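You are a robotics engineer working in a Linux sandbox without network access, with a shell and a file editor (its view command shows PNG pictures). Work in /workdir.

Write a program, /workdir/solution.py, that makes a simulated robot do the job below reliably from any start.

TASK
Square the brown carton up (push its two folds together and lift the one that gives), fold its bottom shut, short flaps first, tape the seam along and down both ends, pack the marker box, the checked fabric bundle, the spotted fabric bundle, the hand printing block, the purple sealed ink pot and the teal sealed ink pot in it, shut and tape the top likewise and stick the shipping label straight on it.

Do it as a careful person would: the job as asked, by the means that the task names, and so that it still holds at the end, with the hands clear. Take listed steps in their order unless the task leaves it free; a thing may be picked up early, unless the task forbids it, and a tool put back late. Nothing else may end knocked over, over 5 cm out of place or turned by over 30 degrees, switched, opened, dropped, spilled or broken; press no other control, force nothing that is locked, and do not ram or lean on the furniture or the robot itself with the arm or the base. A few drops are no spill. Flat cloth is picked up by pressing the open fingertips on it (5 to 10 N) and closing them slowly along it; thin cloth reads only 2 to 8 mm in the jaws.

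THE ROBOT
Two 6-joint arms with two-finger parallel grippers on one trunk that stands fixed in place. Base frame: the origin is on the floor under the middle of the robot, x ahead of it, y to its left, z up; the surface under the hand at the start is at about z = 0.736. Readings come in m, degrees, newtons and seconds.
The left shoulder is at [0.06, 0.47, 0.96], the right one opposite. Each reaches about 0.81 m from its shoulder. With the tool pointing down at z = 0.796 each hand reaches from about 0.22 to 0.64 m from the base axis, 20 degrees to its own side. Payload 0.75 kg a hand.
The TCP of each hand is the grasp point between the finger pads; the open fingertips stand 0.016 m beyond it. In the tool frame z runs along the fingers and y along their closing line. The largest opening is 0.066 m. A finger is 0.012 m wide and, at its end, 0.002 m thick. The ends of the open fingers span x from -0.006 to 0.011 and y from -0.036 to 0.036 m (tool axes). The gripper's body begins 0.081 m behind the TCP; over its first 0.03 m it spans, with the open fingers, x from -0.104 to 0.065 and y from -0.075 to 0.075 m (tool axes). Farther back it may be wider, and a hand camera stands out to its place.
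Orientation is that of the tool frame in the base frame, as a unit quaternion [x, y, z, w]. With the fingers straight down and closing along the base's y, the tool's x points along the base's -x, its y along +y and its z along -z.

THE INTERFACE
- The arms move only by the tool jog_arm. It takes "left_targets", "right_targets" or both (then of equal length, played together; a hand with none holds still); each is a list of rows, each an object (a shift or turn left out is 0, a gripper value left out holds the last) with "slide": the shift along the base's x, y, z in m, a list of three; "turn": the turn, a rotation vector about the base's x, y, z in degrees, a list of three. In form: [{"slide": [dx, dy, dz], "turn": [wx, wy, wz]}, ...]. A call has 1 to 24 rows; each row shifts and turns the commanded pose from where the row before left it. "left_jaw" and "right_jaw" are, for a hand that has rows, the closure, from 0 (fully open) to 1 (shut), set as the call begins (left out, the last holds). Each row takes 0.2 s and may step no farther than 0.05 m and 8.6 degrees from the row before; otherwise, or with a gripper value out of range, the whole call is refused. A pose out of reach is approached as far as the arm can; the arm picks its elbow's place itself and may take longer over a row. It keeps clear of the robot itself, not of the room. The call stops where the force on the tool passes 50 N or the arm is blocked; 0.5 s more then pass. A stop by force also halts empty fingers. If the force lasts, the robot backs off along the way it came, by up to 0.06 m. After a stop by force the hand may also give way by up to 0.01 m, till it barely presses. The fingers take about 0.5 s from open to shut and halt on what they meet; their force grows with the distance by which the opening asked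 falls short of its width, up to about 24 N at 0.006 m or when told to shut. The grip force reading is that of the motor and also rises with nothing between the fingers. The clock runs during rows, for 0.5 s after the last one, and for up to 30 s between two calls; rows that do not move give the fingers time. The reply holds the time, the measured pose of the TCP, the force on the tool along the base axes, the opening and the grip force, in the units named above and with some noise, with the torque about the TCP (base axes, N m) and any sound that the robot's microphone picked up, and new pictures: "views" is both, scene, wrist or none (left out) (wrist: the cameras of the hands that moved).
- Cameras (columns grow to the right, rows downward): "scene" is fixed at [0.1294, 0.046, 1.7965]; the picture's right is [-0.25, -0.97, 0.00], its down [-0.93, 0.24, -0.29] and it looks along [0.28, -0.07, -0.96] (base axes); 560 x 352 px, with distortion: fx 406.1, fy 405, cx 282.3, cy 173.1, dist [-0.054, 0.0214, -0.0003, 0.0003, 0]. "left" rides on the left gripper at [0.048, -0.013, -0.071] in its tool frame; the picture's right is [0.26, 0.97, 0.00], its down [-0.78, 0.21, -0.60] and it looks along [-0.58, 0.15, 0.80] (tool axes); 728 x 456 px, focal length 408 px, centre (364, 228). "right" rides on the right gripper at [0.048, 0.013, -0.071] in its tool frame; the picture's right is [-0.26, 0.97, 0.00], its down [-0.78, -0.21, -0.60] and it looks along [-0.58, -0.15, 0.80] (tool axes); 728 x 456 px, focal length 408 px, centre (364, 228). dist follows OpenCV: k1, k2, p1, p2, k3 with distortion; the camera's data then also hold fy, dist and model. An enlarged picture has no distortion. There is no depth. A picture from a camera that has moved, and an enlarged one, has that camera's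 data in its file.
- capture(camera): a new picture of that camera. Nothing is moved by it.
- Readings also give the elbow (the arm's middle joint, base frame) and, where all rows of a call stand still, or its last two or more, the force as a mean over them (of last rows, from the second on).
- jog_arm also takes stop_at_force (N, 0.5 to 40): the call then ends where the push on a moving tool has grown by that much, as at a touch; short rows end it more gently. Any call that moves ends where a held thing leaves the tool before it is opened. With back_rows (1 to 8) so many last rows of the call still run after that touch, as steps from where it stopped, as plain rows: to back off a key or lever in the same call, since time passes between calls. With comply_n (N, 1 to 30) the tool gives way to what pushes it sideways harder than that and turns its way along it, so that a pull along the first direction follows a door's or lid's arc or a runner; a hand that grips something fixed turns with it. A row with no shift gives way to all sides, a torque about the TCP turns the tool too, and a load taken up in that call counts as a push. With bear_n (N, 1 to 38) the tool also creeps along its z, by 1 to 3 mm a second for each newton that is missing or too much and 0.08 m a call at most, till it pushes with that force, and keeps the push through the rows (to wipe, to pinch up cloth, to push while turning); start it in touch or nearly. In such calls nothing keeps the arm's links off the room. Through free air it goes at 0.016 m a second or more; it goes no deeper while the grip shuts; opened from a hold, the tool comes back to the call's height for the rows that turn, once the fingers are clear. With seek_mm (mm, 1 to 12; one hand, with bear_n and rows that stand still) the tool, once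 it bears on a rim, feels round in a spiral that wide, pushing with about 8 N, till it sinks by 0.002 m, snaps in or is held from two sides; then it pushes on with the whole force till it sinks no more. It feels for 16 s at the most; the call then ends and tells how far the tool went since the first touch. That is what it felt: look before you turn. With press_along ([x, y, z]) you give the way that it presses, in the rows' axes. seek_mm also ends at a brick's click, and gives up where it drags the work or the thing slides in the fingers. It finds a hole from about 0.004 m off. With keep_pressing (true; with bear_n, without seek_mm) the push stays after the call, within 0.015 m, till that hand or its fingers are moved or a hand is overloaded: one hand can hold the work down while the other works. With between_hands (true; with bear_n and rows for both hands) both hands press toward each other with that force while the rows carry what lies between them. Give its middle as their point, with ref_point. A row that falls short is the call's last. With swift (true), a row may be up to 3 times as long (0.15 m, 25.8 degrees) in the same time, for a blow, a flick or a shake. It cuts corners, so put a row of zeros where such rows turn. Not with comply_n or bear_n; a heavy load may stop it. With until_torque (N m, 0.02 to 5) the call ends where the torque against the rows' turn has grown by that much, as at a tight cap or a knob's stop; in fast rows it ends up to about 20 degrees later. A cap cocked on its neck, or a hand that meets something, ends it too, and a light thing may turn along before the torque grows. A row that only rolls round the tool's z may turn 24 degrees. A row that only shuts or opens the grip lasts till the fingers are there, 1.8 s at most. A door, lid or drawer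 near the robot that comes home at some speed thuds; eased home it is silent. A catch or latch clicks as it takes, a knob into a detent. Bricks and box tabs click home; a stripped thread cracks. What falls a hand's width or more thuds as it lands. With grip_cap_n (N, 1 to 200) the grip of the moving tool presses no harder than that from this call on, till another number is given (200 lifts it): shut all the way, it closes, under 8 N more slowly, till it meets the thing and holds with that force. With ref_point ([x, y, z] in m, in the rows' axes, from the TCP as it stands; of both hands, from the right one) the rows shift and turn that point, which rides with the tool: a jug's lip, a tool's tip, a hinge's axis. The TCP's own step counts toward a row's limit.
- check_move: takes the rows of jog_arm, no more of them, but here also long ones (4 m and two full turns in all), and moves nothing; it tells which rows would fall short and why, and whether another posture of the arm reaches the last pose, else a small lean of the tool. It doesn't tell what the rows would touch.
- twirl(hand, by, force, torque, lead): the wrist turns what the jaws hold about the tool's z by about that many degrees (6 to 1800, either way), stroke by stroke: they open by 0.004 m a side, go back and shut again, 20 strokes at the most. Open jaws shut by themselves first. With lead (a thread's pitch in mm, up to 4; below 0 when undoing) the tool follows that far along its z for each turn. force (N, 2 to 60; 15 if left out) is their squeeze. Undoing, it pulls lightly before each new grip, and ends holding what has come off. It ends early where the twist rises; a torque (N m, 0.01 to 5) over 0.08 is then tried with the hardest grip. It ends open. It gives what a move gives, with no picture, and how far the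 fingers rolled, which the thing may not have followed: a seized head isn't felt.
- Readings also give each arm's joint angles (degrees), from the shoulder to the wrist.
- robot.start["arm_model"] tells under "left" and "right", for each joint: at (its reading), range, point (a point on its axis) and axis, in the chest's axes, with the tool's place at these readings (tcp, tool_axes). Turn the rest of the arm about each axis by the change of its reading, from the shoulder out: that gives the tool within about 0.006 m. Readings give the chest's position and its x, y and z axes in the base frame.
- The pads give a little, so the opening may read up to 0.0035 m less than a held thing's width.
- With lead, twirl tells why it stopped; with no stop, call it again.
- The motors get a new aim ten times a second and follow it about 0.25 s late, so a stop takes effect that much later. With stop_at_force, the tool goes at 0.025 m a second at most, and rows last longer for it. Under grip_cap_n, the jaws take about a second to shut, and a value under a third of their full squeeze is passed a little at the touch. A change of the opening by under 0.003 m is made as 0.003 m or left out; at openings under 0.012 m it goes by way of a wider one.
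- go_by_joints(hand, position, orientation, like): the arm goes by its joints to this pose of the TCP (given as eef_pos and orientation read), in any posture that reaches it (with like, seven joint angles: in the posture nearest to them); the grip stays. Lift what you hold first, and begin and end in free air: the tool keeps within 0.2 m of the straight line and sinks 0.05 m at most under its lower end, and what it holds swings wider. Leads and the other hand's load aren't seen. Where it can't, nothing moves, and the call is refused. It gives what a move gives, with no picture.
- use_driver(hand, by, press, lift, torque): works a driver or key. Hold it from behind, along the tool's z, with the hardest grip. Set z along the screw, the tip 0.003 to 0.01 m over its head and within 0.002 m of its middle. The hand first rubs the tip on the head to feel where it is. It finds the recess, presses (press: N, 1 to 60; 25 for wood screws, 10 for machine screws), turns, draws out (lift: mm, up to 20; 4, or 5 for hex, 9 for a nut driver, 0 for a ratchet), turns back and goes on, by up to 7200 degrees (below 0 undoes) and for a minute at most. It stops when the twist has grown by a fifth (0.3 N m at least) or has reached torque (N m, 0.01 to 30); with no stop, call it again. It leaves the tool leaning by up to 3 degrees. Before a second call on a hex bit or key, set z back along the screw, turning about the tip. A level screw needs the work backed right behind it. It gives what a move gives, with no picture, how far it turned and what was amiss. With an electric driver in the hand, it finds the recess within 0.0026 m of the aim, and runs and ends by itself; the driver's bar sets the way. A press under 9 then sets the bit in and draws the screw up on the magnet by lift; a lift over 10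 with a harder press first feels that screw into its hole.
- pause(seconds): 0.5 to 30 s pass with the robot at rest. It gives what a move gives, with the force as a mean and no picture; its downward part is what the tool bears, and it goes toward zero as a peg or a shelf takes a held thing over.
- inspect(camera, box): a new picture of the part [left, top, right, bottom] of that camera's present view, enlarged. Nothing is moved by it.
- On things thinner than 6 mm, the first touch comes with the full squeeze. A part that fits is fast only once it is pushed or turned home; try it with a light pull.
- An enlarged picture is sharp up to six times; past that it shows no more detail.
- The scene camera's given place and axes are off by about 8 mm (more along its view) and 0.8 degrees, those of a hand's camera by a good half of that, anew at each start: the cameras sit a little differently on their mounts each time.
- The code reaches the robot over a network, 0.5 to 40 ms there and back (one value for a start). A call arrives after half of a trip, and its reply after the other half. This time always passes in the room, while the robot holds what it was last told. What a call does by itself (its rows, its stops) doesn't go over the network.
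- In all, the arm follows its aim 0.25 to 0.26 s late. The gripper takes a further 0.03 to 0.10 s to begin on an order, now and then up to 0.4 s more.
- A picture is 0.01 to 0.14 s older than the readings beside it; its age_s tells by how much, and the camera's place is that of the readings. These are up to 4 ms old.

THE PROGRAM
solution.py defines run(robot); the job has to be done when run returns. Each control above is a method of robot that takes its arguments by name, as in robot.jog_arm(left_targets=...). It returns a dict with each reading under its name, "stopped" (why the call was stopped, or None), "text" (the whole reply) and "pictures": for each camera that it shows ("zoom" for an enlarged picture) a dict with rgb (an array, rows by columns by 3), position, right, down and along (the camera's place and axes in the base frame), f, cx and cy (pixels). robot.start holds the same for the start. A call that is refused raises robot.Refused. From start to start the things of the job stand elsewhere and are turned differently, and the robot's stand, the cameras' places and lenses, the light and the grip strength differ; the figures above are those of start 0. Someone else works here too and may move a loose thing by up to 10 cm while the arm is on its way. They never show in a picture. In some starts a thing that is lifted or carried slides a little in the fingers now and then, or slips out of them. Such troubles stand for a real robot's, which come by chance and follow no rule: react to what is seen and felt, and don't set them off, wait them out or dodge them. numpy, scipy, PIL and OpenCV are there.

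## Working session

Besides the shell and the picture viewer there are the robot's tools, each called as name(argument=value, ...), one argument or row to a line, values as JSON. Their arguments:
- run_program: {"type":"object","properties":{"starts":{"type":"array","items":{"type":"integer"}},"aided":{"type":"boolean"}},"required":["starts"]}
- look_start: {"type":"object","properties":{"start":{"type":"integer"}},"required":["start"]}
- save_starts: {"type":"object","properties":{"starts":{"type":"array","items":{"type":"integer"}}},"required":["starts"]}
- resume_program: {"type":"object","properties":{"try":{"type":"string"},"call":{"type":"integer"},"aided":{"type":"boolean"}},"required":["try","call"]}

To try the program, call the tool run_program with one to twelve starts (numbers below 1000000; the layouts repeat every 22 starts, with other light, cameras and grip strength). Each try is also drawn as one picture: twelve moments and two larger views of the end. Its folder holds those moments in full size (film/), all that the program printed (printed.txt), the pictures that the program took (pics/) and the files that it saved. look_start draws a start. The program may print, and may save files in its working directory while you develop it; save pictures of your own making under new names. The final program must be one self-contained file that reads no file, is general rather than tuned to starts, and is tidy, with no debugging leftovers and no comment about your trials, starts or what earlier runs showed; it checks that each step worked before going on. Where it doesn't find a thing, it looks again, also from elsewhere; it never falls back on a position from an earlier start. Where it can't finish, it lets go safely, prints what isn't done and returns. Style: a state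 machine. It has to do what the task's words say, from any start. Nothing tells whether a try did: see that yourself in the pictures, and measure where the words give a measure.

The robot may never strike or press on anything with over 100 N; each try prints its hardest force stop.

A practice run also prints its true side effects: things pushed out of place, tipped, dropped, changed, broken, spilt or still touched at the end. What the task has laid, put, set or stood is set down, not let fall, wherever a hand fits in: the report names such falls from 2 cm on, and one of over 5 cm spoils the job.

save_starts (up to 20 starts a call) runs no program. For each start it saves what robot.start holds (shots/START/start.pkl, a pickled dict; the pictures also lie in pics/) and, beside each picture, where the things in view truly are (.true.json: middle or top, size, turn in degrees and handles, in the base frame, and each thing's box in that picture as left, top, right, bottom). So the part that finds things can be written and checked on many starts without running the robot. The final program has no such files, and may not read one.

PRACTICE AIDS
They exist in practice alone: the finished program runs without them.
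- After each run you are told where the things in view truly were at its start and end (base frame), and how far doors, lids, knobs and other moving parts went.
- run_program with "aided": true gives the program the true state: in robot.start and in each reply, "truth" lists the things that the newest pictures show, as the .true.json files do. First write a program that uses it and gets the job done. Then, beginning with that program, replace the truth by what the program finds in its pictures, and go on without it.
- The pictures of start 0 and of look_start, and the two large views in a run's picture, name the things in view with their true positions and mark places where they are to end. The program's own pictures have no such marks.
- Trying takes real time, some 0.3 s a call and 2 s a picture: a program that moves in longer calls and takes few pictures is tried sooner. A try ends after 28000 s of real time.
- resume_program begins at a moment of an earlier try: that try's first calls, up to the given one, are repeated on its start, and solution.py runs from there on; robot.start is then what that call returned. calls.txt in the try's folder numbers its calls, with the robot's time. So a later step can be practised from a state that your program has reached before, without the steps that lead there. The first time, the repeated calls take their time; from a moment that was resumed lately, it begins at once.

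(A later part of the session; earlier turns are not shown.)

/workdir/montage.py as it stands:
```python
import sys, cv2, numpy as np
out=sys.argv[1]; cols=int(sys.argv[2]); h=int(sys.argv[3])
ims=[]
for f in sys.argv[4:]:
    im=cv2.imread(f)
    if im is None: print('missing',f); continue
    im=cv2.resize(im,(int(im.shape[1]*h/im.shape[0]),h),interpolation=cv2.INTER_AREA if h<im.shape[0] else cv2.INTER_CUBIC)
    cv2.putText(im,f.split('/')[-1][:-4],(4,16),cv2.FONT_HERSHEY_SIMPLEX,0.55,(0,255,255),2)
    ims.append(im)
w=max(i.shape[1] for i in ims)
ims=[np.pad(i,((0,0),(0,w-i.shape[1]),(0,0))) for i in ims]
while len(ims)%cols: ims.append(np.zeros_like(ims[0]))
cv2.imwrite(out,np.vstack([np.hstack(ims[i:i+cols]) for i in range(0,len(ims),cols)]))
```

```bash
cd /workdir; for s in 4 17 0 3 11 13; do echo "--- $s"; tail -n 9 runs/106_start$s/dev.txt | cut -c1-200; done; cat dev/tf.py; cat src/50_carton.py
```

```text
--- 4
      card 0.88 table 0.026   587  seen [ 0.444 -0.015] 64 th 90/89 err [-4. -1. -0.] -0.1 t90 bt8 lt86 rt81 ft22
      card 0.62 table 0.020   599  seen [ 0.445 -0.012] 67 th 90/89 err [-5. -1. -0.] 0.9 t90 bt8
       bt8
== 600 take_gun1 t=870 k=0.69
    tape g scene [ 4. -2.] 1 hand [ 6. -0.] 2 sh 0.81
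== 613 tape_near_end1 t=888 k=0.69
tape_near_end: the right arm cannot take the posture [ 28.  59.  12.  28.  73. 142.]
       bt8
end 614
--- 17
    cc [-0.2  0.2 -0. ]
      card 0.89 table 0.034   113  seen [ 0.43  -0.072] -5 th 34/34 err [ 2. -5. -3.] 0.2 t90 
== 113 crease_walls t=153 k=1.10
      card 0.82 table 0.064   127  seen [ 0.389 -0.023] -5 th 77/77 err [ 4. -1. -4.] -0.8 t90 bb-3
== 127 fold_left t=182 k=1.10
      card 0.84 table 0.131   146  seen [ 0.394 -0.029] -5 th 76/75 err [ 2. -2. -3.] -0.9 t90 lb45 fb-12 bt6
fold_left: the carton is not as it should be
       lb45 fb-12 bt6
end 147
--- 0
    cc [ 0.  -0.5 -0. ]
      card 0.93 table 0.013   113  seen [ 0.422 -0.015] -4 th 41/40 err [-0. -1. -2.] -0.7 t91 
== 113 crease_walls t=143 k=1.10
      card 0.89 table 0.040   125  seen [ 0.391 -0.021] -5 th 77/76 err [-1. -1. -1.] -0.6 t90 bb-3
== 125 fold_left t=170 k=1.10
      card 0.85 table 0.137   144  seen [ 0.397 -0.027] -5 th 74/73 err [-5. -1.  0.] -0.6 t91 lb43 fb-13 bt12
fold_left: the carton is not as it should be
       lb43 fb-13 bt12
end 145
--- 3
    cc [0.3 0.1 0.1]
      card 0.90 table 0.016   114  seen [0.421 0.01 ] -3 th 37/37 err [ 4. -3. -2.] -0.4 t91 
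== 114 crease_walls t=146 k=1.10
      card 0.85 table 0.037   125  seen [ 0.387 -0.022] -3 th 75/76 err [ 4. -2. -2.] -0.1 t90 
== 125 fold_left t=173 k=1.10
      card 0.82 table 0.128   147  seen [ 0.393 -0.028] -4 th 74/74 err [ 1. -2. -0.] -1.0 t90 lb43 fb-12 bt9
fold_left: the carton is not as it should be
       lb43 fb-12 bt9
end 148
--- 11
== 58 line_up t=66 k=1.10
      card 0.96 table 0.013   59  seen [ 0.527 -0.091] -13 th 2/None err [0. 4. 1.] 0.7 t0 
    cc [0.5 0.7 0.3]
   table seen 0.7319 felt 0.7329 0.7331 edge 0.261 -5
== 74 square_up t=95 k=1.10
87 STOPPED stopped in row 1 (left hand): the force on the tool passed its limit at 50 N (the readings are from 
square_up: stopped in row 1 (left hand): the force on the tool passed its limit at 50 N (the readings are from after the stop); the commanded pose is now the measured one
       
end 88
--- 13
    cc [ 0.2 -0.1 -0. ]
      card 0.84 table 0.039   114  seen [ 0.453 -0.06 ] -3 th 41/41 err [ 5.  1. -1.] 0.5 t91 bb-3
== 114 crease_walls t=146 k=1.10
      card 0.78 table 0.055   128  seen [ 0.424 -0.022] -3 th 77/75 err [ 5. -2.  2.] 1.0 t89 bb-4
== 128 fold_left t=175 k=1.10
      card 0.79 table 0.174   150  seen [ 0.429 -0.034] 1 th 72/70 err [ 5. -0.  4.] 1.1 t89 bb-6 lb35 fb-12 bt3
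fold_left: the carton is not as it should be
       bb-6 lb35 fb-12 bt3
end 151
exec(open('/workdir/dev/cv.py').read())
# tf.py run start key count [skip]: tips relative to the state's carton (square) + truth angles
a=sys.argv; run,st=int(a[1]),int(a[2]); j=state(run,st,a[3]); S=j.carton.sheared(90).pose; skip=int(a[5]) if len(a)>5 else 0
for e in getlog(run,st):
    if not j.n+skip<e['n']<=j.n+skip+int(a[4]) or 'q' not in e or e['name'] in('inspect','capture'): continue
    s=f"{e['n']}"; i=lambda v:' '.join(str(int(round(x))) for x in v)
    for n,side in (('left',1),('right',-1)):
        P,G=tool_pose(side,e['q'][n]),tool_pose(side,e['goal'][n])
        s+=f" |{n[0]} {i(S.local(P.at(*TIP))*1000)} e {i((P.at(*TIP)-G.at(*TIP))@S.R*1000)} p {i(e['push'][n]@S.R)}"
    T=e['r'].get('truth') or []; wl=[x['now'] if 'back' not in x['name'] else 180-x['now'] for x in T if x['name'].endswith('wall')]; c=[t for t in T if t['name']=='brown carton']
    print(s,'|',wl and round(wl[0]),c and round(wrap(c[0]['yaw']-90-S.yaw,180)),' '.join(f"{x['name'].split()[2][0]}{x['name'].split()[3][0]}{x['now']:.0f}" for x in T if 'flap' in x['name'] and abs(x['now'])>1.5 and abs(x['now']-90)>0.7))


# -------------------------------------------------------------- the carton
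# Its frame has the origin in the middle of the end that it stands on, x toward the back wall, y along the seam
# toward the left wall and z up the walls. `corner` is the angle between its walls: 2 when flat, 90 when square.

HALF_LONG, HALF_WIDE, WALL, FLAP, BOARD = 0.12, 0.085, 0.101, 0.0855, 0.0035
TUBE = WALL + 2 * FLAP
STRADDLE, LEVERED = 55, 46
CARD = ("card", "tape")
LEFT, RIGHT, BACK, FRONT = range(4)
OPEN_FLAPS, SHUT_FLAPS = (0,) * 4, (90,) * 4


def lying(x, y, table, yaw, corner):
    """The frame of a carton that lies on its front wall, its middle over (x, y) and its bottom toward the robot."""
    away = heading(yaw)
    return Pose(vec(x, y, table + BOARD + HALF_WIDE * sin(corner)) + away * TUBE / 2,
                np.column_stack([UP, np.cross(UP, away), -away]))


class Flap:
    """One of the four upper flaps; its fold is 0 when it stands in line with its wall and 90 when it is shut."""

    def __init__(self, hinge, inward, up, half_length):
        self.hinge, self.inward, self.up, self.half_length = hinge, inward, up, half_length
        self.axis = np.cross(up, inward)

    def outward(self, fold):
        return self.up * sin(fold) - self.inward * cos(fold)

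    def point(self, fold, radius, along):
        """A point of its outer face."""
        return (self.hinge + self.axis * along + radius * (self.up * cos(fold) + self.inward * sin(fold))
                + BOARD * self.outward(fold))

    def sheet(self, fold, length):
        outer = [self.point(fold, radius, along) for radius in (0, length) for along in (-self.half_length, self.half_length)]
        return np.vstack([outer, outer - BOARD * self.outward(fold)])

    def torque(self, fold):
        """About what it takes to crease it (N m)."""
        return np.interp(fold, [0, 5, 22, 55, 75, 90], [0, 1.8, 3.2, 3.9, 3.9, 3.2]) * self.half_length


class Carton(namedtuple("Carton", "pose corner upright")):
    """The carton as it was last seen; it is upright once it stands on its shut bottom."""

    @property
    def rim(self):
        return WALL + (BOARD if self.upright else FLAP)

    @property
    def lid(self):
        """The frame in the middle of the shut flaps' upper face."""
        return self.pose.moved((self.rim + 0.0015) * UP)

    @property
    def middle(self):
        return self.pose.at(0, 0, (self.rim + FLAP) / 2)

    def sheared(self, corner):
        """The carton as it would stand at another corner angle while its back wall is held."""
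        shift = HALF_WIDE * (heading(self.corner - 90) - heading(corner - 90))
        return Carton(self.pose.moved(self.pose.R @ shift), corner, self.upright)

    @property
    def flaps(self):
        across = heading(self.corner - 90)
        ends = [(sign * HALF_LONG * Y - BOARD * UP, -sign * heading(self.corner), HALF_WIDE) for sign in (1, -1)]
        sides = [(sign * HALF_WIDE * across, -sign * X, HALF_LONG) for sign in (1, -1)]
        return [Flap(self.pose.at(*(hinge + self.rim * UP)), self.pose.R @ inward, self.pose.R[:, 2], half_length)
                for hinge, inward, half_length in ends + sides]

    def pinch(self, side):
        """The right hand's pose on the upright back (1) or front (-1) flap."""
        return self.lid.then(tip_at(vec(side * (HALF_WIDE + BOARD / 2), -0.04, FLAP - 0.035), pitched(Y, 36)))

    @property
    def front_pinch(self):
        """The left hand's pose on the front flap, with its camera upward."""
        flap = self.flaps[FRONT]
        return tip_at(flap.point(0, FLAP - 0.023, 0.012), self.pose.R @ frame(vec(0, -sin(55), -cos(55)), -X))

    def back_pinch(self, bend):
        """The right hand's pose on the back flap with its camera upward, and with that flap bent in."""
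        hand = tip_at(vec(HALF_WIDE + BOARD / 2, -0.04, self.rim + FLAP - 0.04), frame(vec(0, sin(30), -cos(30)), X))
        return self.pose.then(hand.swung(vec(HALF_WIDE, 0, self.rim), Y, -bend))

    def pieces(self, folds=OPEN_FLAPS):
        pieces = [flap.sheet(fold, FLAP) for flap, fold in zip(self.flaps, folds)]
        walls = [flap.sheet(0, -self.pose.local(flap.hinge)[2]) for flap in self.flaps]
        return pieces + ([np.vstack(walls)] if self.upright else walls)


def flat_carton(x, y, yaw, table):
    return [np.vstack(Carton(lying(x, y, table, yaw, 2), 2, False).pieces())]


def straddle(crease, yaw, corner, gap=0.0):
    """Tool poses (left, right) in which the open jaws straddle the two folds of a carton that rests on a crease."""
    left = heading(yaw + 90)
    front = atan2(HALF_WIDE * sin(corner), HALF_LONG + HALF_WIDE * cos(corner)) * np.interp(corner, [2, 20], [0, 1])
    front += np.interp(corner, [70, 120], [0, 8])
    end = corner - front
    spread = np.interp(corner, [2, 45, 90], [12, 14, 25])
    poses = []
    for side, length, lower, upper in ((1, 2 * HALF_LONG, front, end), (-1, 2 * HALF_WIDE, end, front)):
        out, tilt = side * left, upper + spread
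        fold = crease + length * (out * cos(lower) + UP * sin(lower))
        tip = fold + out * gap - UP * np.interp(corner, [2, 20], [0.0015 if side > 0 else 0.003, 0])
        axes = frame(-out * sin(tilt) - UP * cos(tilt), left * cos(tilt) - side * UP * sin(tilt))
        poses.append(tip_at(tip, axes, side * WIDE / 2))
    return poses


def standing_track(q, carton, end):
    """The right arm's joint track that turns the pinched carton to another frame, just clear of the table."""
    start, square = carton.sheared(90).pose, Carton(placed(0, 0, 0, 0), 90, carton.upright)
    corners = np.vstack(square.sheared(min(carton.corner + 16, 90)).pieces())
    middle, final, track = corners.mean(0), posture(-1, end.moved(0.012 * UP).then(square.back_pinch(-7))), []
    for done in np.linspace(0, 1, 37)[1:]:
        even = q + (final - q) * done
        held = square.back_pinch(np.interp(done, [0, 0.3, 1], [-18, -4, -7])).inverse()
        wanted = start.at(*middle) * (1 - done) + end.at(*middle) * done
        wanted[2] = end.p[2] + np.interp(done, [0, 0.2, 0.5, 1], [0, 0, 0.018, 0.012])

        def miss(arm_joints):
            tube = tool_pose(-1, np.r_[arm_joints, even[3:]]).then(held)
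            return np.r_[tube.at(*middle)[:2], tube.points(corners)[:, 2].min()] - wanted

        track.append(np.r_[optimize.least_squares(miss, even[:3]).x, even[3:]])
    return track


def touching(point, outward, axes, aside=0.0):
    """The tool pose in which the edge of a fingertip rests on a face at a point."""
    return tip_at(point + outward * (np.abs(outward @ axes) @ vec(0.006, 0.0012, 0)), axes, aside)


def at_corners(side, pose, gap=0.0):
    """A hand's pose with its open jaws astride the back left or the front right edge of a carton."""
    skew = 18 + 0.45 * pose.yaw
    way = -side * heading(90 - skew)
    between = side * (vec(HALF_WIDE + BOARD, HALF_LONG + BOARD, 0) - WIDE / 2 * heading(skew)) + 0.125 * UP
    return pose.then(tip_at(between - 0.003 * way + side * gap * heading(60), pitched(way, 55)))


def at_ends(side, pivot, gap=0.0):
    """A hand's pose with its shut fingers on an end wall; their ends only grip when they meet it nearly square."""
    outward = side * Y
    return pivot.then(touching((HALF_LONG + BOARD + gap) * outward, outward, pitched(-outward, 83)))


class Stroke(namedtuple("Stroke", "arm flap radius along axes aside", defaults=[0.0])):
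    """How a fingertip folds a flap: where it touches the flap, and how the hand is held."""

    def point(self, fold):
        return self.flap.point(fold, self.radius, self.along)

    def pose(self, fold, gap=0.0):
        outward = self.flap.outward(fold)
        return touching(self.point(fold) + gap * outward, outward, self.axes, self.aside)

    def force(self, fold):
        return self.flap.torque(fold) / self.radius
```

```bash
cd /workdir && for s in 0 4; do echo "-- 106 $s"; python3 dev/tf.py 106 $s fold_left 20 3; done; echo 105 4; python3 dev/tf.py 105 4 fold_left 20 3;  echo 105 6; python3 dev/tf.py 105 6 fold_left 20 3
```

```text
-- 106 0
129 |l 89 131 232 e 1 4 -1 p 0 0 0 |r 88 -35 238 e 0 1 -1 p 0 0 0 | 76 1 bb-3 lb2
130 |l 89 124 233 e 1 2 -1 p 0 -3 0 |r 87 -35 238 e 0 2 0 p 0 3 0 | 76 2 bb-3 lb8
131 |l 92 121 230 e 4 8 -3 p 0 -5 -1 |r 87 -35 238 e 0 2 -1 p 0 5 0 | 76 2 bb-3 lb11
132 |l 93 107 224 e 5 9 -4 p 0 -6 -4 |r 85 -33 237 e -3 4 -1 p 0 6 0 | 74 4 bb-3 lb15 fb-2
133 |l 96 99 221 e 8 12 -1 p 0 -6 -6 |r 87 -35 237 e -1 2 -1 p 0 6 0 | 74 3 bb-4 lb18 fb-3
134 |l 100 95 219 e 12 15 6 p 0 -5 -8 |r 89 -37 236 e 2 0 -2 p 0 5 0 | 74 3 bb-4 lb21 fb-4
135 |l 104 92 219 e 16 18 16 p 0 -3 -11 |r 92 -39 236 e 4 -3 -3 p 0 3 0 | 73 3 bb-4 lb21 fb-4
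136 |l 106 90 218 e 18 20 27 p 0 -2 -7 |r 94 -41 236 e 6 -5 -3 p 0 0 0 | 73 2 bb-4 lb22 fb-4
137 |l 108 89 218 e 20 19 26 p 0 -2 -7 |r 96 -42 235 e 8 -6 -3 p 0 0 0 | 73 2 bb-4 lb23 fb-5
138 |l 105 82 210 e 17 12 18 p 0 -2 -7 |r 94 -42 236 e 7 -5 -3 p 0 0 0 | 73 2 bb-4 lb37 fb-11
139 |l 102 79 206 e 14 9 15 p 0 -2 -7 |r 92 -42 236 e 4 -5 -3 p 0 0 0 | 73 2 bb-4 lb42 fb-13
140 |l 95 74 205 e 7 4 13 p 0 -2 -7 |r 97 -46 235 e 9 -10 -4 p 0 0 0 | 73 1 bb-2 lb43 fb-13
141 |l 95 74 205 e 7 4 14 p 0 0 0 |r 88 -37 236 e 1 -1 -3 p 0 0 0 | 73 1 lb43 fb-13
142 |l 95 74 205 e 7 4 14 p 0 0 0 |r 58 -136 308 e 1 0 0 p 0 0 0 | 73 1 lb43 bb-2 fb-13
143 |l 95 74 205 e 7 4 14 p 0 0 0 |r -110 -489 346 e -1 -1 -1 p 0 0 0 | 73 1 lb43 bb-2 fb-13 bt12
-- 106 4
130 |l 88 166 233 e 0 -1 0 p 0 0 0 |r 90 -39 247 e 4 -4 -1 p 0 0 0 | 74 0 bb-2
131 |l 91 131 232 e 3 4 -1 p 0 0 0 |r 90 -39 247 e 4 -4 -1 p 0 0 0 | 74 0 bb-2 lb2
132 |l 90 123 233 e 2 1 0 p 0 -3 0 |r 90 -39 247 e 4 -4 -1 p 0 3 0 | 77 0 bb-2 lb8
133 |l 92 116 233 e 4 4 0 p 0 -5 -1 |r 90 -39 247 e 4 -4 -1 p 0 5 0 | 80 0 bb-2 lb14
134 |l 90 101 224 e 2 3 -4 p 0 -7 -4 |r 89 -39 247 e 3 -4 -1 p 0 7 0 | 85 0 bb-2 lb31
135 |l 90 89 215 e 2 1 -6 p 0 -6 -6 |r 89 -39 247 e 3 -4 -1 p 0 6 0 | 86 0 bb-2 lb50
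136 |l 90 81 203 e 2 2 -10 p 0 -5 -8 |r 89 -39 247 e 3 -4 -1 p 0 5 0 | 87 0 bb-2 lb69
137 |l 84 69 193 e -4 -5 -10 p 0 -2 -8 |r 90 -39 247 e 3 -3 -1 p 0 2 0 | 88 0 bb-2 lb84
138 |l 86 67 188 e -2 -3 -3 p 0 -1 -5 |r 89 -38 247 e 2 -3 -1 p 0 0 0 | 88 -1 bb-2
139 |l 85 68 187 e -3 -2 -4 p 0 -1 -5 |r 89 -38 247 e 3 -3 -1 p 0 0 0 | 88 -1 bb-2 lb92
140 |l 87 70 190 e -1 0 -2 p 0 -1 -5 |r 89 -38 247 e 3 -3 -1 p 0 0 0 | 88 -1 bb-2 lb89
141 |l 87 69 191 e -1 -1 -1 p 0 -1 -5 |r 89 -38 247 e 3 -3 -1 p 0 0 0 | 88 -1 bb-2 lb82
142 |l 87 69 191 e -1 -1 -1 p 0 0 0 |r 89 -38 247 e 3 -3 -1 p 0 0 0 | 88 -1 lb82
143 |l 87 69 191 e -1 -1 -1 p 0 0 0 |r 56 -135 318 e -1 0 0 p 0 0 0 | 88 -1 lb82
144 |l 87 69 191 e -1 -1 -1 p 0 0 0 |r -123 -474 353 e -1 2 0 p 0 0 0 | 88 -1 lb82 fb-2
146 |l 87 69 191 e -1 -1 -1 p 0 0 0 |r -24 -137 312 e -1 0 -1 p 0 0 0 | 88 -1 lb82
147 |l 87 69 191 e -1 -1 -1 p 0 0 0 |r -23 -122 243 e -1 -1 0 p 0 0 0 | 88 -1 lb82 fb-2
148 |l 88 69 191 e 0 -1 -1 p 0 -4 0 |r -21 -102 241 e -1 -1 -1 p 0 4 -1 | 88 -2 rb11 lb82 fb-2
149 |l 88 69 191 e 0 -1 -1 p 0 -4 0 |r -18 -87 235 e 2 -2 -2 p 0 4 -2 | 88 -2 rb26 lb82 fb-2
105 4
131 |l 89 131 233 e 3 4 0 p 0 0 0 |r 90 -37 244 e 2 1 -1 p 0 0 0 | 76 0 bb-2 lb2
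132 |l 87 122 233 e 1 0 -1 p 0 -3 0 |r 90 -37 244 e 2 1 -1 p 0 3 0 | 82 0 bb-2 lb8
133 |l 85 110 233 e -1 -2 0 p 0 -5 -1 |r 90 -37 244 e 2 1 -1 p 0 5 0 | 99 0 bb-2 lb12
134 |l 84 98 224 e -2 -1 -4 p 0 -5 -3 |r 93 -40 244 e 5 -3 -1 p 0 5 0 | 112 -3 bb-3 lb14
135 |l 77 83 213 e -9 -5 -8 p 0 -4 -4 |r 96 -43 244 e 8 -6 -1 p 0 4 0 | 127 -3 bb-2 lb7
136 |l 79 77 205 e -7 -2 -8 p 0 -3 -5 |r 96 -43 244 e 8 -5 -1 p 0 3 0 | 135 -3 lb5 bb-2
137 |l 82 75 194 e -4 2 -9 p 0 -1 -5 |r 99 -45 243 e 11 -8 -1 p 0 1 0 | 135 -4 bb-2 lb4
138 |l 86 73 188 e 0 3 -4 p 0 -1 -3 |r 102 -48 244 e 14 -11 -1 p 0 0 0 | 135 -4 lb4
139 |l 87 72 188 e 1 2 -4 p 0 -1 -3 |r 102 -49 244 e 14 -11 -1 p 0 0 0 | 135 -4 lb4
140 |l 86 72 188 e 0 2 -3 p 0 -1 -3 |r 102 -49 244 e 14 -12 -1 p 0 0 0 | 135 -4 lb4
141 |l 86 72 188 e 0 2 -3 p 0 -1 -3 |r 102 -49 244 e 14 -12 -1 p 0 0 0 | 135 -4 lb4
142 |l 81 68 188 e -5 -2 -3 p 0 -1 -3 |r 105 -54 244 e 17 -16 -1 p 0 0 0 | 135 1 lb4
105 6
129 |l 89 131 232 e 3 4 -1 p 0 0 0 |r 89 -36 237 e 0 1 -1 p 0 0 0 | 75 1 bb-3 lb2
130 |l 88 124 232 e 2 2 -1 p 0 -3 0 |r 87 -35 237 e -2 2 -1 p 0 3 0 | 78 2 bb-3 lb8
131 |l 90 118 231 e 4 5 -2 p 0 -5 -1 |r 87 -35 237 e -2 2 -1 p 0 5 0 | 82 2 bb-3 lb13
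132 |l 92 104 224 e 6 6 -5 p 0 -6 -3 |r 88 -35 237 e -2 1 -1 p 0 6 0 | 83 2 bb-3 lb28
133 |l 92 95 218 e 6 7 -4 p 0 -5 -5 |r 88 -35 237 e -2 1 -1 p 0 5 0 | 85 2 bb-3 lb42 fb-2
134 |l 92 86 208 e 6 6 -5 p 0 -4 -7 |r 88 -35 237 e -2 1 -1 p 0 4 0 | 86 2 bb-3 lb61 fb-2
135 |l 92 80 196 e 6 7 -7 p 0 -2 -7 |r 87 -35 237 e -2 1 -1 p 0 2 0 | 88 2 bb-3 lb81 fb-2
136 |l 83 67 188 e -3 -3 -4 p 0 -1 -4 |r 88 -36 237 e -2 1 -1 p 0 0 0 | 88 2 bb-3 lb92
137 |l 85 70 188 e -1 0 -3 p 0 -1 -4 |r 88 -36 237 e -2 1 -1 p 0 0 0 | 88 2 bb-3 lb92
138 |l 86 71 189 e 0 1 -2 p 0 -1 -4 |r 88 -36 237 e -2 1 -1 p 0 0 0 | 88 2 bb-3 lb91
139 |l 87 71 191 e 1 1 -1 p 0 -1 -4 |r 88 -36 237 e -2 1 -1 p 0 0 0 | 88 2 bb-3 lb89
140 |l 86 70 192 e 0 0 0 p 0 -1 -4 |r 89 -37 237 e 0 0 -1 p 0 0 0 | 88 2 bb-2 lb81
141 |l 86 70 191 e 0 0 0 p 0 0 0 |r 89 -36 235 e 0 0 -3 p 0 0 0 | 88 2 lb81
142 |l 86 70 191 e 0 0 0 p 0 0 0 |r 60 -137 309 e 0 0 1 p 0 0 0 | 88 2 lb81
143 |l 86 70 191 e 0 0 0 p 0 0 0 |r -109 -485 348 e -2 1 -1 p 0 0 0 | 88 2 lb81 fb-2
145 |l 86 70 191 e 0 0 0 p 0 0 0 |r -19 -146 312 e -2 1 -1 p 0 0 0 | 88 2 lb81
146 |l 86 70 191 e 0 0 0 p 0 0 0 |r -18 -130 244 e -1 -1 1 p 0 0 0 | 88 2 lb81 fb-2
147 |l 86 69 192 e 0 -1 0 p 0 -4 0 |r -18 -110 243 e -1 -1 1 p 0 4 -1 | 87 0 rb12 lb82 fb-2
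148 |l 86 69 192 e 0 -1 0 p 0 -4 0 |r -16 -97 236 e 0 -4 -1 p 0 4 -2 | 87 0 rb24 lb82 fb-2
```

```bash
cd /workdir && ls runs/106_start0/*.png | tail -3; python3 montage.py tmp/m.png 2 420 runs/106_start0/s145_fold_left.png runs/106_start17/s147_fold_left.png
```

```text
runs/106_start0/film.png
runs/106_start0/s145_fold_left.png
```

View /workdir/tmp/m.png

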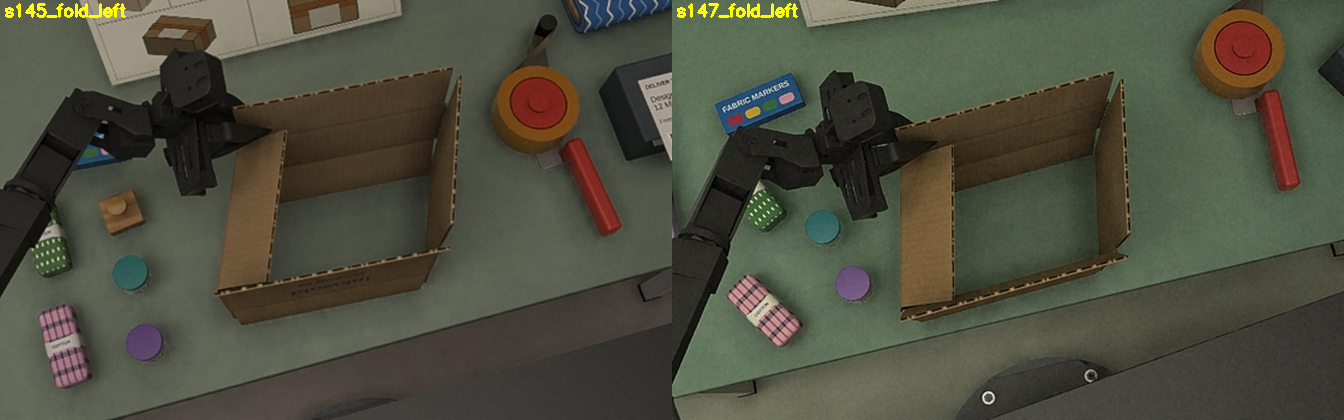

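```bash
cd /workdir && cat dev/cv.py; cat dev/dry.py dev/dryall.py | head -120; sed -n 95,225p src/10_geometry.py
```

```text
exec(open('/workdir/dev/tr.py').read().replace("__name__=='__main__'","False"))
def hand_parts(op,skip=0.0):
    P={}
    for s in (1,-1):
        pts=[]
        for d in (skip,0.06,0.065,0.09):
            w,t=np.interp(d,[0,0.065],[0.006,0.027]),np.interp(d,[0,0.06],[0.002,0.027])
            pts+=[(0.0025*(1-d/0.09)+x,s*(op/2+y),d) for x in (-w,w) for y in (0,t)]
        P['f+' if s>0 else 'f-']=pts
    P['rail']=brick((-0.018,-0.075,0.09),(0.018,0.075,0.114)); P['cam']=brick((0.03,-0.026,0.086),(0.064,0.026,0.108))
    P['block']=[(x,y,d) for x,d in ((-0.106,0.112),(-0.115,0.133),(-0.075,0.152),(-0.03,0.125),(-0.03,0.15)) for y in (-0.024,0.024)]
    P['wrist']=brick((-0.038,-0.032,0.114),(0.03,0.032,0.24))
    return {k:np.array(v,float)*vec(1,1,-1)+TIP*UP for k,v in P.items()}
_c=np.array([heading(a) for a in range(0,360,3)]); _r=np.random.default_rng(0).normal(size=(500,3))
DIRS=np.vstack([_c,_c[:,[2,0,1]],_c[:,[1,2,0]],_r/np.linalg.norm(_r,axis=1)[:,None]])
def cgap(A,B,R=np.eye(3)):
    U=DIRS@R.T; return ((A@U.T).min(0)-(B@U.T).max(0)).max()
def carton_parts(c,folds):
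    P={}
    for n,f,a in zip('LRBF',c.flaps,folds):
        ax=lambda a:np.column_stack([f.axis,f.outward(a),np.cross(f.axis,f.outward(a))])
        if a is not None: P[n]=(f.sheet(a,FLAP),ax(a))
        P[n+'w']=(f.sheet(0,-c.pose.local(f.hinge)[2]),ax(0))
    return P
def worst(pose,op,parts,skip=0.02,ignore=()):
    H={k:pose.points(v) for k,v in hand_parts(op,skip).items()}; best=(9,'')
    for n,(B,R) in parts.items():
        U=DIRS@R.T; m=(B@U.T).max(0)
        for k,A in H.items():
            if k+n in ignore or k[0]+n in ignore: continue
            g=((A@U.T).min(0)-m).max()
            if g<best[0]: best=(g,k+n)
    return best
def w(*a,**k): g,n=worst(*a,**k); return f'{g*1000:.0f}{n}'
exec(open('/workdir/dev/lib.py').read());exec(open('/workdir/dev/lay.py').read())
def lab(*a): pass
class DryRig(Rig):
    def __init__(s):
        s.left,s.right=s.arms=Arm('left',1),Arm('right',-1); s.trace=[]; s.reply={}; s.sounds=Counter(); s.time=0
        for a in s.arms: a.read_q=PARKED.copy(); a.reading=a.pose; a.rest(); a.opening=WIDE
    def play(s,tracks,jaws=None,**o):
        for a,op in (jaws or {}).items(): a.opening=op
        n=len(next(iter(tracks.values()))); s.time+=0.2*n+0.5
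        for i in range(n):
            for a,t in tracks.items():
                jump=np.abs(t[i]-a.goal_q).max(); a.goal_q=a.read_q=np.array(t[i]); s.trace.append((a.side,a.goal_q,jump,s.left.goal_q,s.right.goal_q,a.opening))
    def go_by_joints(s,a,q): a.goal_q=a.read_q=np.array(q); s.time+=2
    def heard(s,x): return True
    def look(s,a): pass
    def overlook(s,*a): pass
class Dry(Job):
    def __init__(s,n,edge=0.27,gun=None):
        global Rig
        keep=Rig; Rig=lambda r:DryRig(); Job.__init__(s,None); Rig=keep
        l=s.l=layout(n); c=l['brown carton']; s.table=s.left.table=s.right.table=c['foot_top_z'][0]; yaw=c['yaw']+90
        m=np.array(c['centre'])-heading(yaw+90)*HALF_WIDE; s.carton=Carton(lying(*m[:2],s.table,yaw,2),2,False); G=pickle.load(open("/workdir/tmp/guns.pkl","rb"))[n]; s.edge=placed(*G["edge"]); s.gunp=gun or placed(*(G["gun"] or (0.68,-0.32,0.76,6)))
    def find(s,thing,arm,height=0.0):
        if thing.pose: return
        if thing is s.gun: thing.pose=s.gunp or placed(0.604,-0.381,s.table+height,4); return
        t=s.l.get(thing.name) or sorted(s.l['pots'].values(),key=lambda x:x['centre'][0])[-('teal' in thing.name)]
        thing.pose=placed(*t['centre'][:2],s.table+height,wrap(t['yaw']+90*('marker' not in thing.name),thing.period))
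    def confirm(s,*a): pass
    def confirm_carton(s,*a): pass
    def check_label(s): pass
    def check_tape(s): return s.take_label if s.carton.upright else s.turn_straight
    def see_label_in_hand(s): return label_grip(s.slant)
    def see_lying_carton(s,middle,corner=90): s.carton=Carton(lying(*middle[:2],s.table,0,corner),corner,s.carton.upright)
    def see_carton(s,*a,**k): pass
    def see_flat_carton(s): pass
    def squeeze(s,st,*a,**k):
        Job.squeeze(s,st,*a); c=(st[-1]+(2,))[2]; return math.sqrt(0.24**2+0.17**2+2*0.24*0.17*cos(c))
    def feel_table(s,p): pass
    def check_pinch(s,a): pass
    def check_gun(s): pass
    def check_good(s): pass
    def see_gun_in_hand(s): s.rig.swing({s.right: posture(-1, s.gun_hand(-0.17, 0.025, 0).moved(0.03 * s.carton.pose.R[:, 0]))})
    def lay_tape(s,a,b,*t): s.move_gun(a,b); return 9
    def report(s,name):
        o=f'{name:14s} t={s.rig.time:.0f}'
        for side in (1,-1):
            T=[t for t in s.rig.trace if t[0]==side]
            if T:
                Q=np.array([t[1] for t in T]); W=np.array([linkage(side,q)[2][3] for q in Q]); m=min((Q-JOINT_RANGE[:,0]).min(),(JOINT_RANGE[:,1]-Q).min()); low=W[W[:,0]<0.2]
                o+=f" | {'LR'[side<0]} q2 {Q[:,2].min():.0f} q4 {Q[np.abs(Q[:,4]).argmin(),4]:.0f} rng {m:.0f} jump {max(t[2] for t in T):.0f}"+(f" wrist {low[low[:,2].argmin()].round(2)}" if len(low) and low[:,2].min()<0.98 else '')
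        s.rig.trace=[]; return o
def dry(n,show=None,**k):
    j=Dry(n,**k); state=j.take_stock
    while state:
        name=state.__name__
        try: state=state()
        except Trouble as e: print(n,name,'TROUBLE',e); state=None
        r=j.report(name)
        if show is None or name in show: print(n,r)
    return j
exec(open('/workdir/dev/dry.py').read())
class D2(Dry):
    def see_carton(s,*a,**k):
        if sys._getframe(1).f_code.co_name=='crease_walls': s.carton=s.carton.sheared(72)
    def grip_good(s,g):
        Job.grip_good(s,g); s.g0=g
    def withdraw(s,*a):
        if sys._getframe(1).f_code.co_name=='draw_good_near':
            g=s.goods[0]; g.pose=s.left.goal.then(s.g0.inverse().then(g.pose))
        Job.withdraw(s,*a)
import re
for n in range(20):
    j=D2(n); state=j.take_stock; k=0
    while state and k<90:
        name=state.__name__; k+=1
        try: state=state()
        except Trouble as e: print(n,name,'TROUBLE',e); state=None
        r=j.report(name)
        if any(int(x)<38 for x in re.findall(r'q2 (\d+)',r)) or any(int(x)<3 for x in re.findall(r'rng (-?\d+)',r)) or any(int(x)>9 for x in re.findall(r'jump (\d+)',r)) or name in sys.argv[2:] and str(n) in sys.argv[1].split(','): print(n,r)
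    if k>=90: print(n,'LOOP',name)
print('done')
        return bearing(self.R[:, 0])

    def at(self, *local):
        return self.p + self.R @ vec(*local)

    def points(self, local):
        return self.p + np.asarray(local) @ self.R.T

    def local(self, points):
        return (np.asarray(points) - self.p) @ self.R

    def then(self, other):
        return Pose(self.p + self.R @ other.p, self.R @ other.R)

    def inverse(self):
        return Pose(-self.R.T @ self.p, self.R.T)

    def moved(self, shift):
        return Pose(self.p + shift, self.R)

    def swung(self, point, axis, angle):
        R = rot(axis, angle)
        return Pose(point + R @ (self.p - point), R @ self.R)

    def toward(self, other, share):
        return Pose(self.p + share * (other.p - self.p), turned(share * turn_of(other.R @ self.R.T)) @ self.R)


def placed(x, y, z, yaw):
    return Pose(vec(x, y, z), rot(UP, yaw))


TIP, RAIL = vec(0.0025, 0, 0.016), vec(0, 0, -0.086)
WIDE, SHUT = 0.066, 0.0
WAYS = np.array([heading(angle) * cos(rise) + UP * sin(rise) for angle in range(0, 360, 5) for rise in (0, 35)] + [UP])


def tip_at(point, axes, aside=0.0):
    """The tool pose that brings the fingers' end to a place; `aside` picks a point on their closing line."""
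    return Pose(point - axes @ (TIP + aside * Y), axes)


def hand_points(opening):
    """Points all over a hand's surface, in its tool frame."""
    points = []
    for side, back in itertools.product((1, -1), np.linspace(0, 0.09, 10)):
        wide, thick = np.interp(back, [0, 0.065], [0.006, 0.027]), np.interp(back, [0, 0.06], [0.002, 0.027])
        points += [(TIP[0] + x, side * (opening / 2 + y), back) for x in (-wide, 0, wide) for y in (0, thick)]
    points += itertools.product((-0.018, 0.018), np.linspace(-0.075, 0.075, 11), (0.09, 0.114))
    for x, back in ((0.04, 0.086), (0.064, 0.086), (0.064, 0.108), (-0.05, 0.11), (-0.078, 0.11), (-0.106, 0.112), (-0.115, 0.133)):
        points += [(x, y, back) for y in (-0.024, 0, 0.024)]
    return np.array(points) * vec(1, 1, -1) + TIP * UP


def clearance(points, pieces):
    """About how far the points keep from the nearest of some convex pieces that stand on the table."""
    extents = points @ WAYS.T
    return float(min((extents - (piece @ WAYS.T).max(0)).max(1).min() for piece in pieces))


# -------------------------------------------------------------- kinematics
# Joint vectors leave out the fixed third joint. `side` is 1 for the left arm and -1 for the right.

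JOINT_RANGE = np.array([[-175, 175], [-104, 70], [2, 178], [-175, 175], [-105, 126], [-175, 175]], float)
UPPER_ARM, FOREARM, HAND = vec(0.06, 0, 0.3), 0.3, 0.1997


def shoulder(side):
    return vec(0.06, 0.47 * side, 0.96)


def linkage(side, q):
    """The tool pose, and each joint's axis and a point on it."""
    waist = rot(UP, -side * q[0])
    upper = waist @ rot(Y, q[1])
    fore = upper @ rot(Y, q[2])
    rolled = fore @ rot(UP, -side * q[3])
    tool = rolled @ rot(Y, q[4]) @ rot(UP, -side * q[5])
    elbow = shoulder(side) + upper @ UPPER_ARM
    wrist = elbow + fore[:, 2] * FOREARM
    axes = np.array([-side * UP, waist[:, 1], waist[:, 1], -side * fore[:, 2], rolled[:, 1], -side * tool[:, 2]])
    points = np.array([shoulder(side), shoulder(side), elbow, wrist, wrist, wrist])
    return Pose(wrist + tool[:, 2] * HAND, tool), axes, points


def tool_pose(side, q):
    return linkage(side, q)[0]


def joints_for(side, pose, near=None):
    """Joint angles for a tool pose, and how far they stay inside their ranges (negative out of reach)."""
    d = pose.at(0, 0, -HAND) - shoulder(side)
    a, b = norm(UPPER_ARM), FOREARM
    c = min(max(norm(d), 0.02), a + b - 1e-6)
    crank = atan2(UPPER_ARM[0], UPPER_ARM[2])
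    lift = atan2(norm(d[:2]), d[2]) - math.degrees(math.acos((a * a + c * c - b * b) / (2 * a * c))) - crank
    bend = 180 - math.degrees(math.acos((a * a + b * b - c * c) / (2 * a * b))) + crank
    W = (rot(UP, bearing(d)) @ rot(Y, lift + bend)).T @ pose.R
    q = vec(-side * bearing(d), lift, bend, -side * atan2(W[1, 2], W[0, 2]),
            atan2(norm(W[:2, 2]), W[2, 2]), -side * atan2(W[2, 1], -W[2, 0]))
    if near is not None:
        flipped = q * vec(1, 1, 1, 1, -1, 1) + vec(0, 0, 0, 180, 0, 180)
        q = min((near + wrap(option - near) for option in (q, flipped)), key=lambda o: np.abs(o - near).sum())
    margin = min((q - JOINT_RANGE[:, 0]).min(), (JOINT_RANGE[:, 1] - q).min())
    return q, float(min(margin, 1000 * (a + b - norm(d))))


def posture(side, pose, bend=1):
    """Joint angles for a tool pose, with the wrist bent down (1) or up (-1)."""
    q = joints_for(side, pose)[0]
    if bend < 0:
        q = wrap(q * vec(1, 1, 1, 1, -1, 1) + vec(0, 0, 0, 180, 0, 180))
    return q


def ease(q):
    """How far a posture stays from the joints' ends, from a stretched elbow and from a straight wrist."""
    return float(min((q - JOINT_RANGE[:, 0]).min() - 8, (JOINT_RANGE[:, 1] - q).min() - 8, q[2] - 42, abs(q[4]) - 12))


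def weight_torques(side, q):
    """The torques (N m) with which the arm's own weight loads its joints."""
    tool, axes, points = linkage(side, q)
    base, elbow, wrist = points[1:4]
    masses = ((1, 0.8, base + 0.63 * (elbow - base)), (2, 0.33, elbow + 0.37 * (wrist - elbow)),
              (3, 0.42, elbow + 0.83 * (wrist - elbow)), (4, 0.12, tool.at(0, 0, -0.153)),
              (5, 0.55, tool.at(-0.012, 0, -0.1)))
    torques = np.zeros(6)
    for joint, mass, centre in masses:
        torques[:joint + 1] += (np.cross(centre - points, -9.81 * mass * UP) * axes).sum(1)[:joint + 1]
    return torques
```

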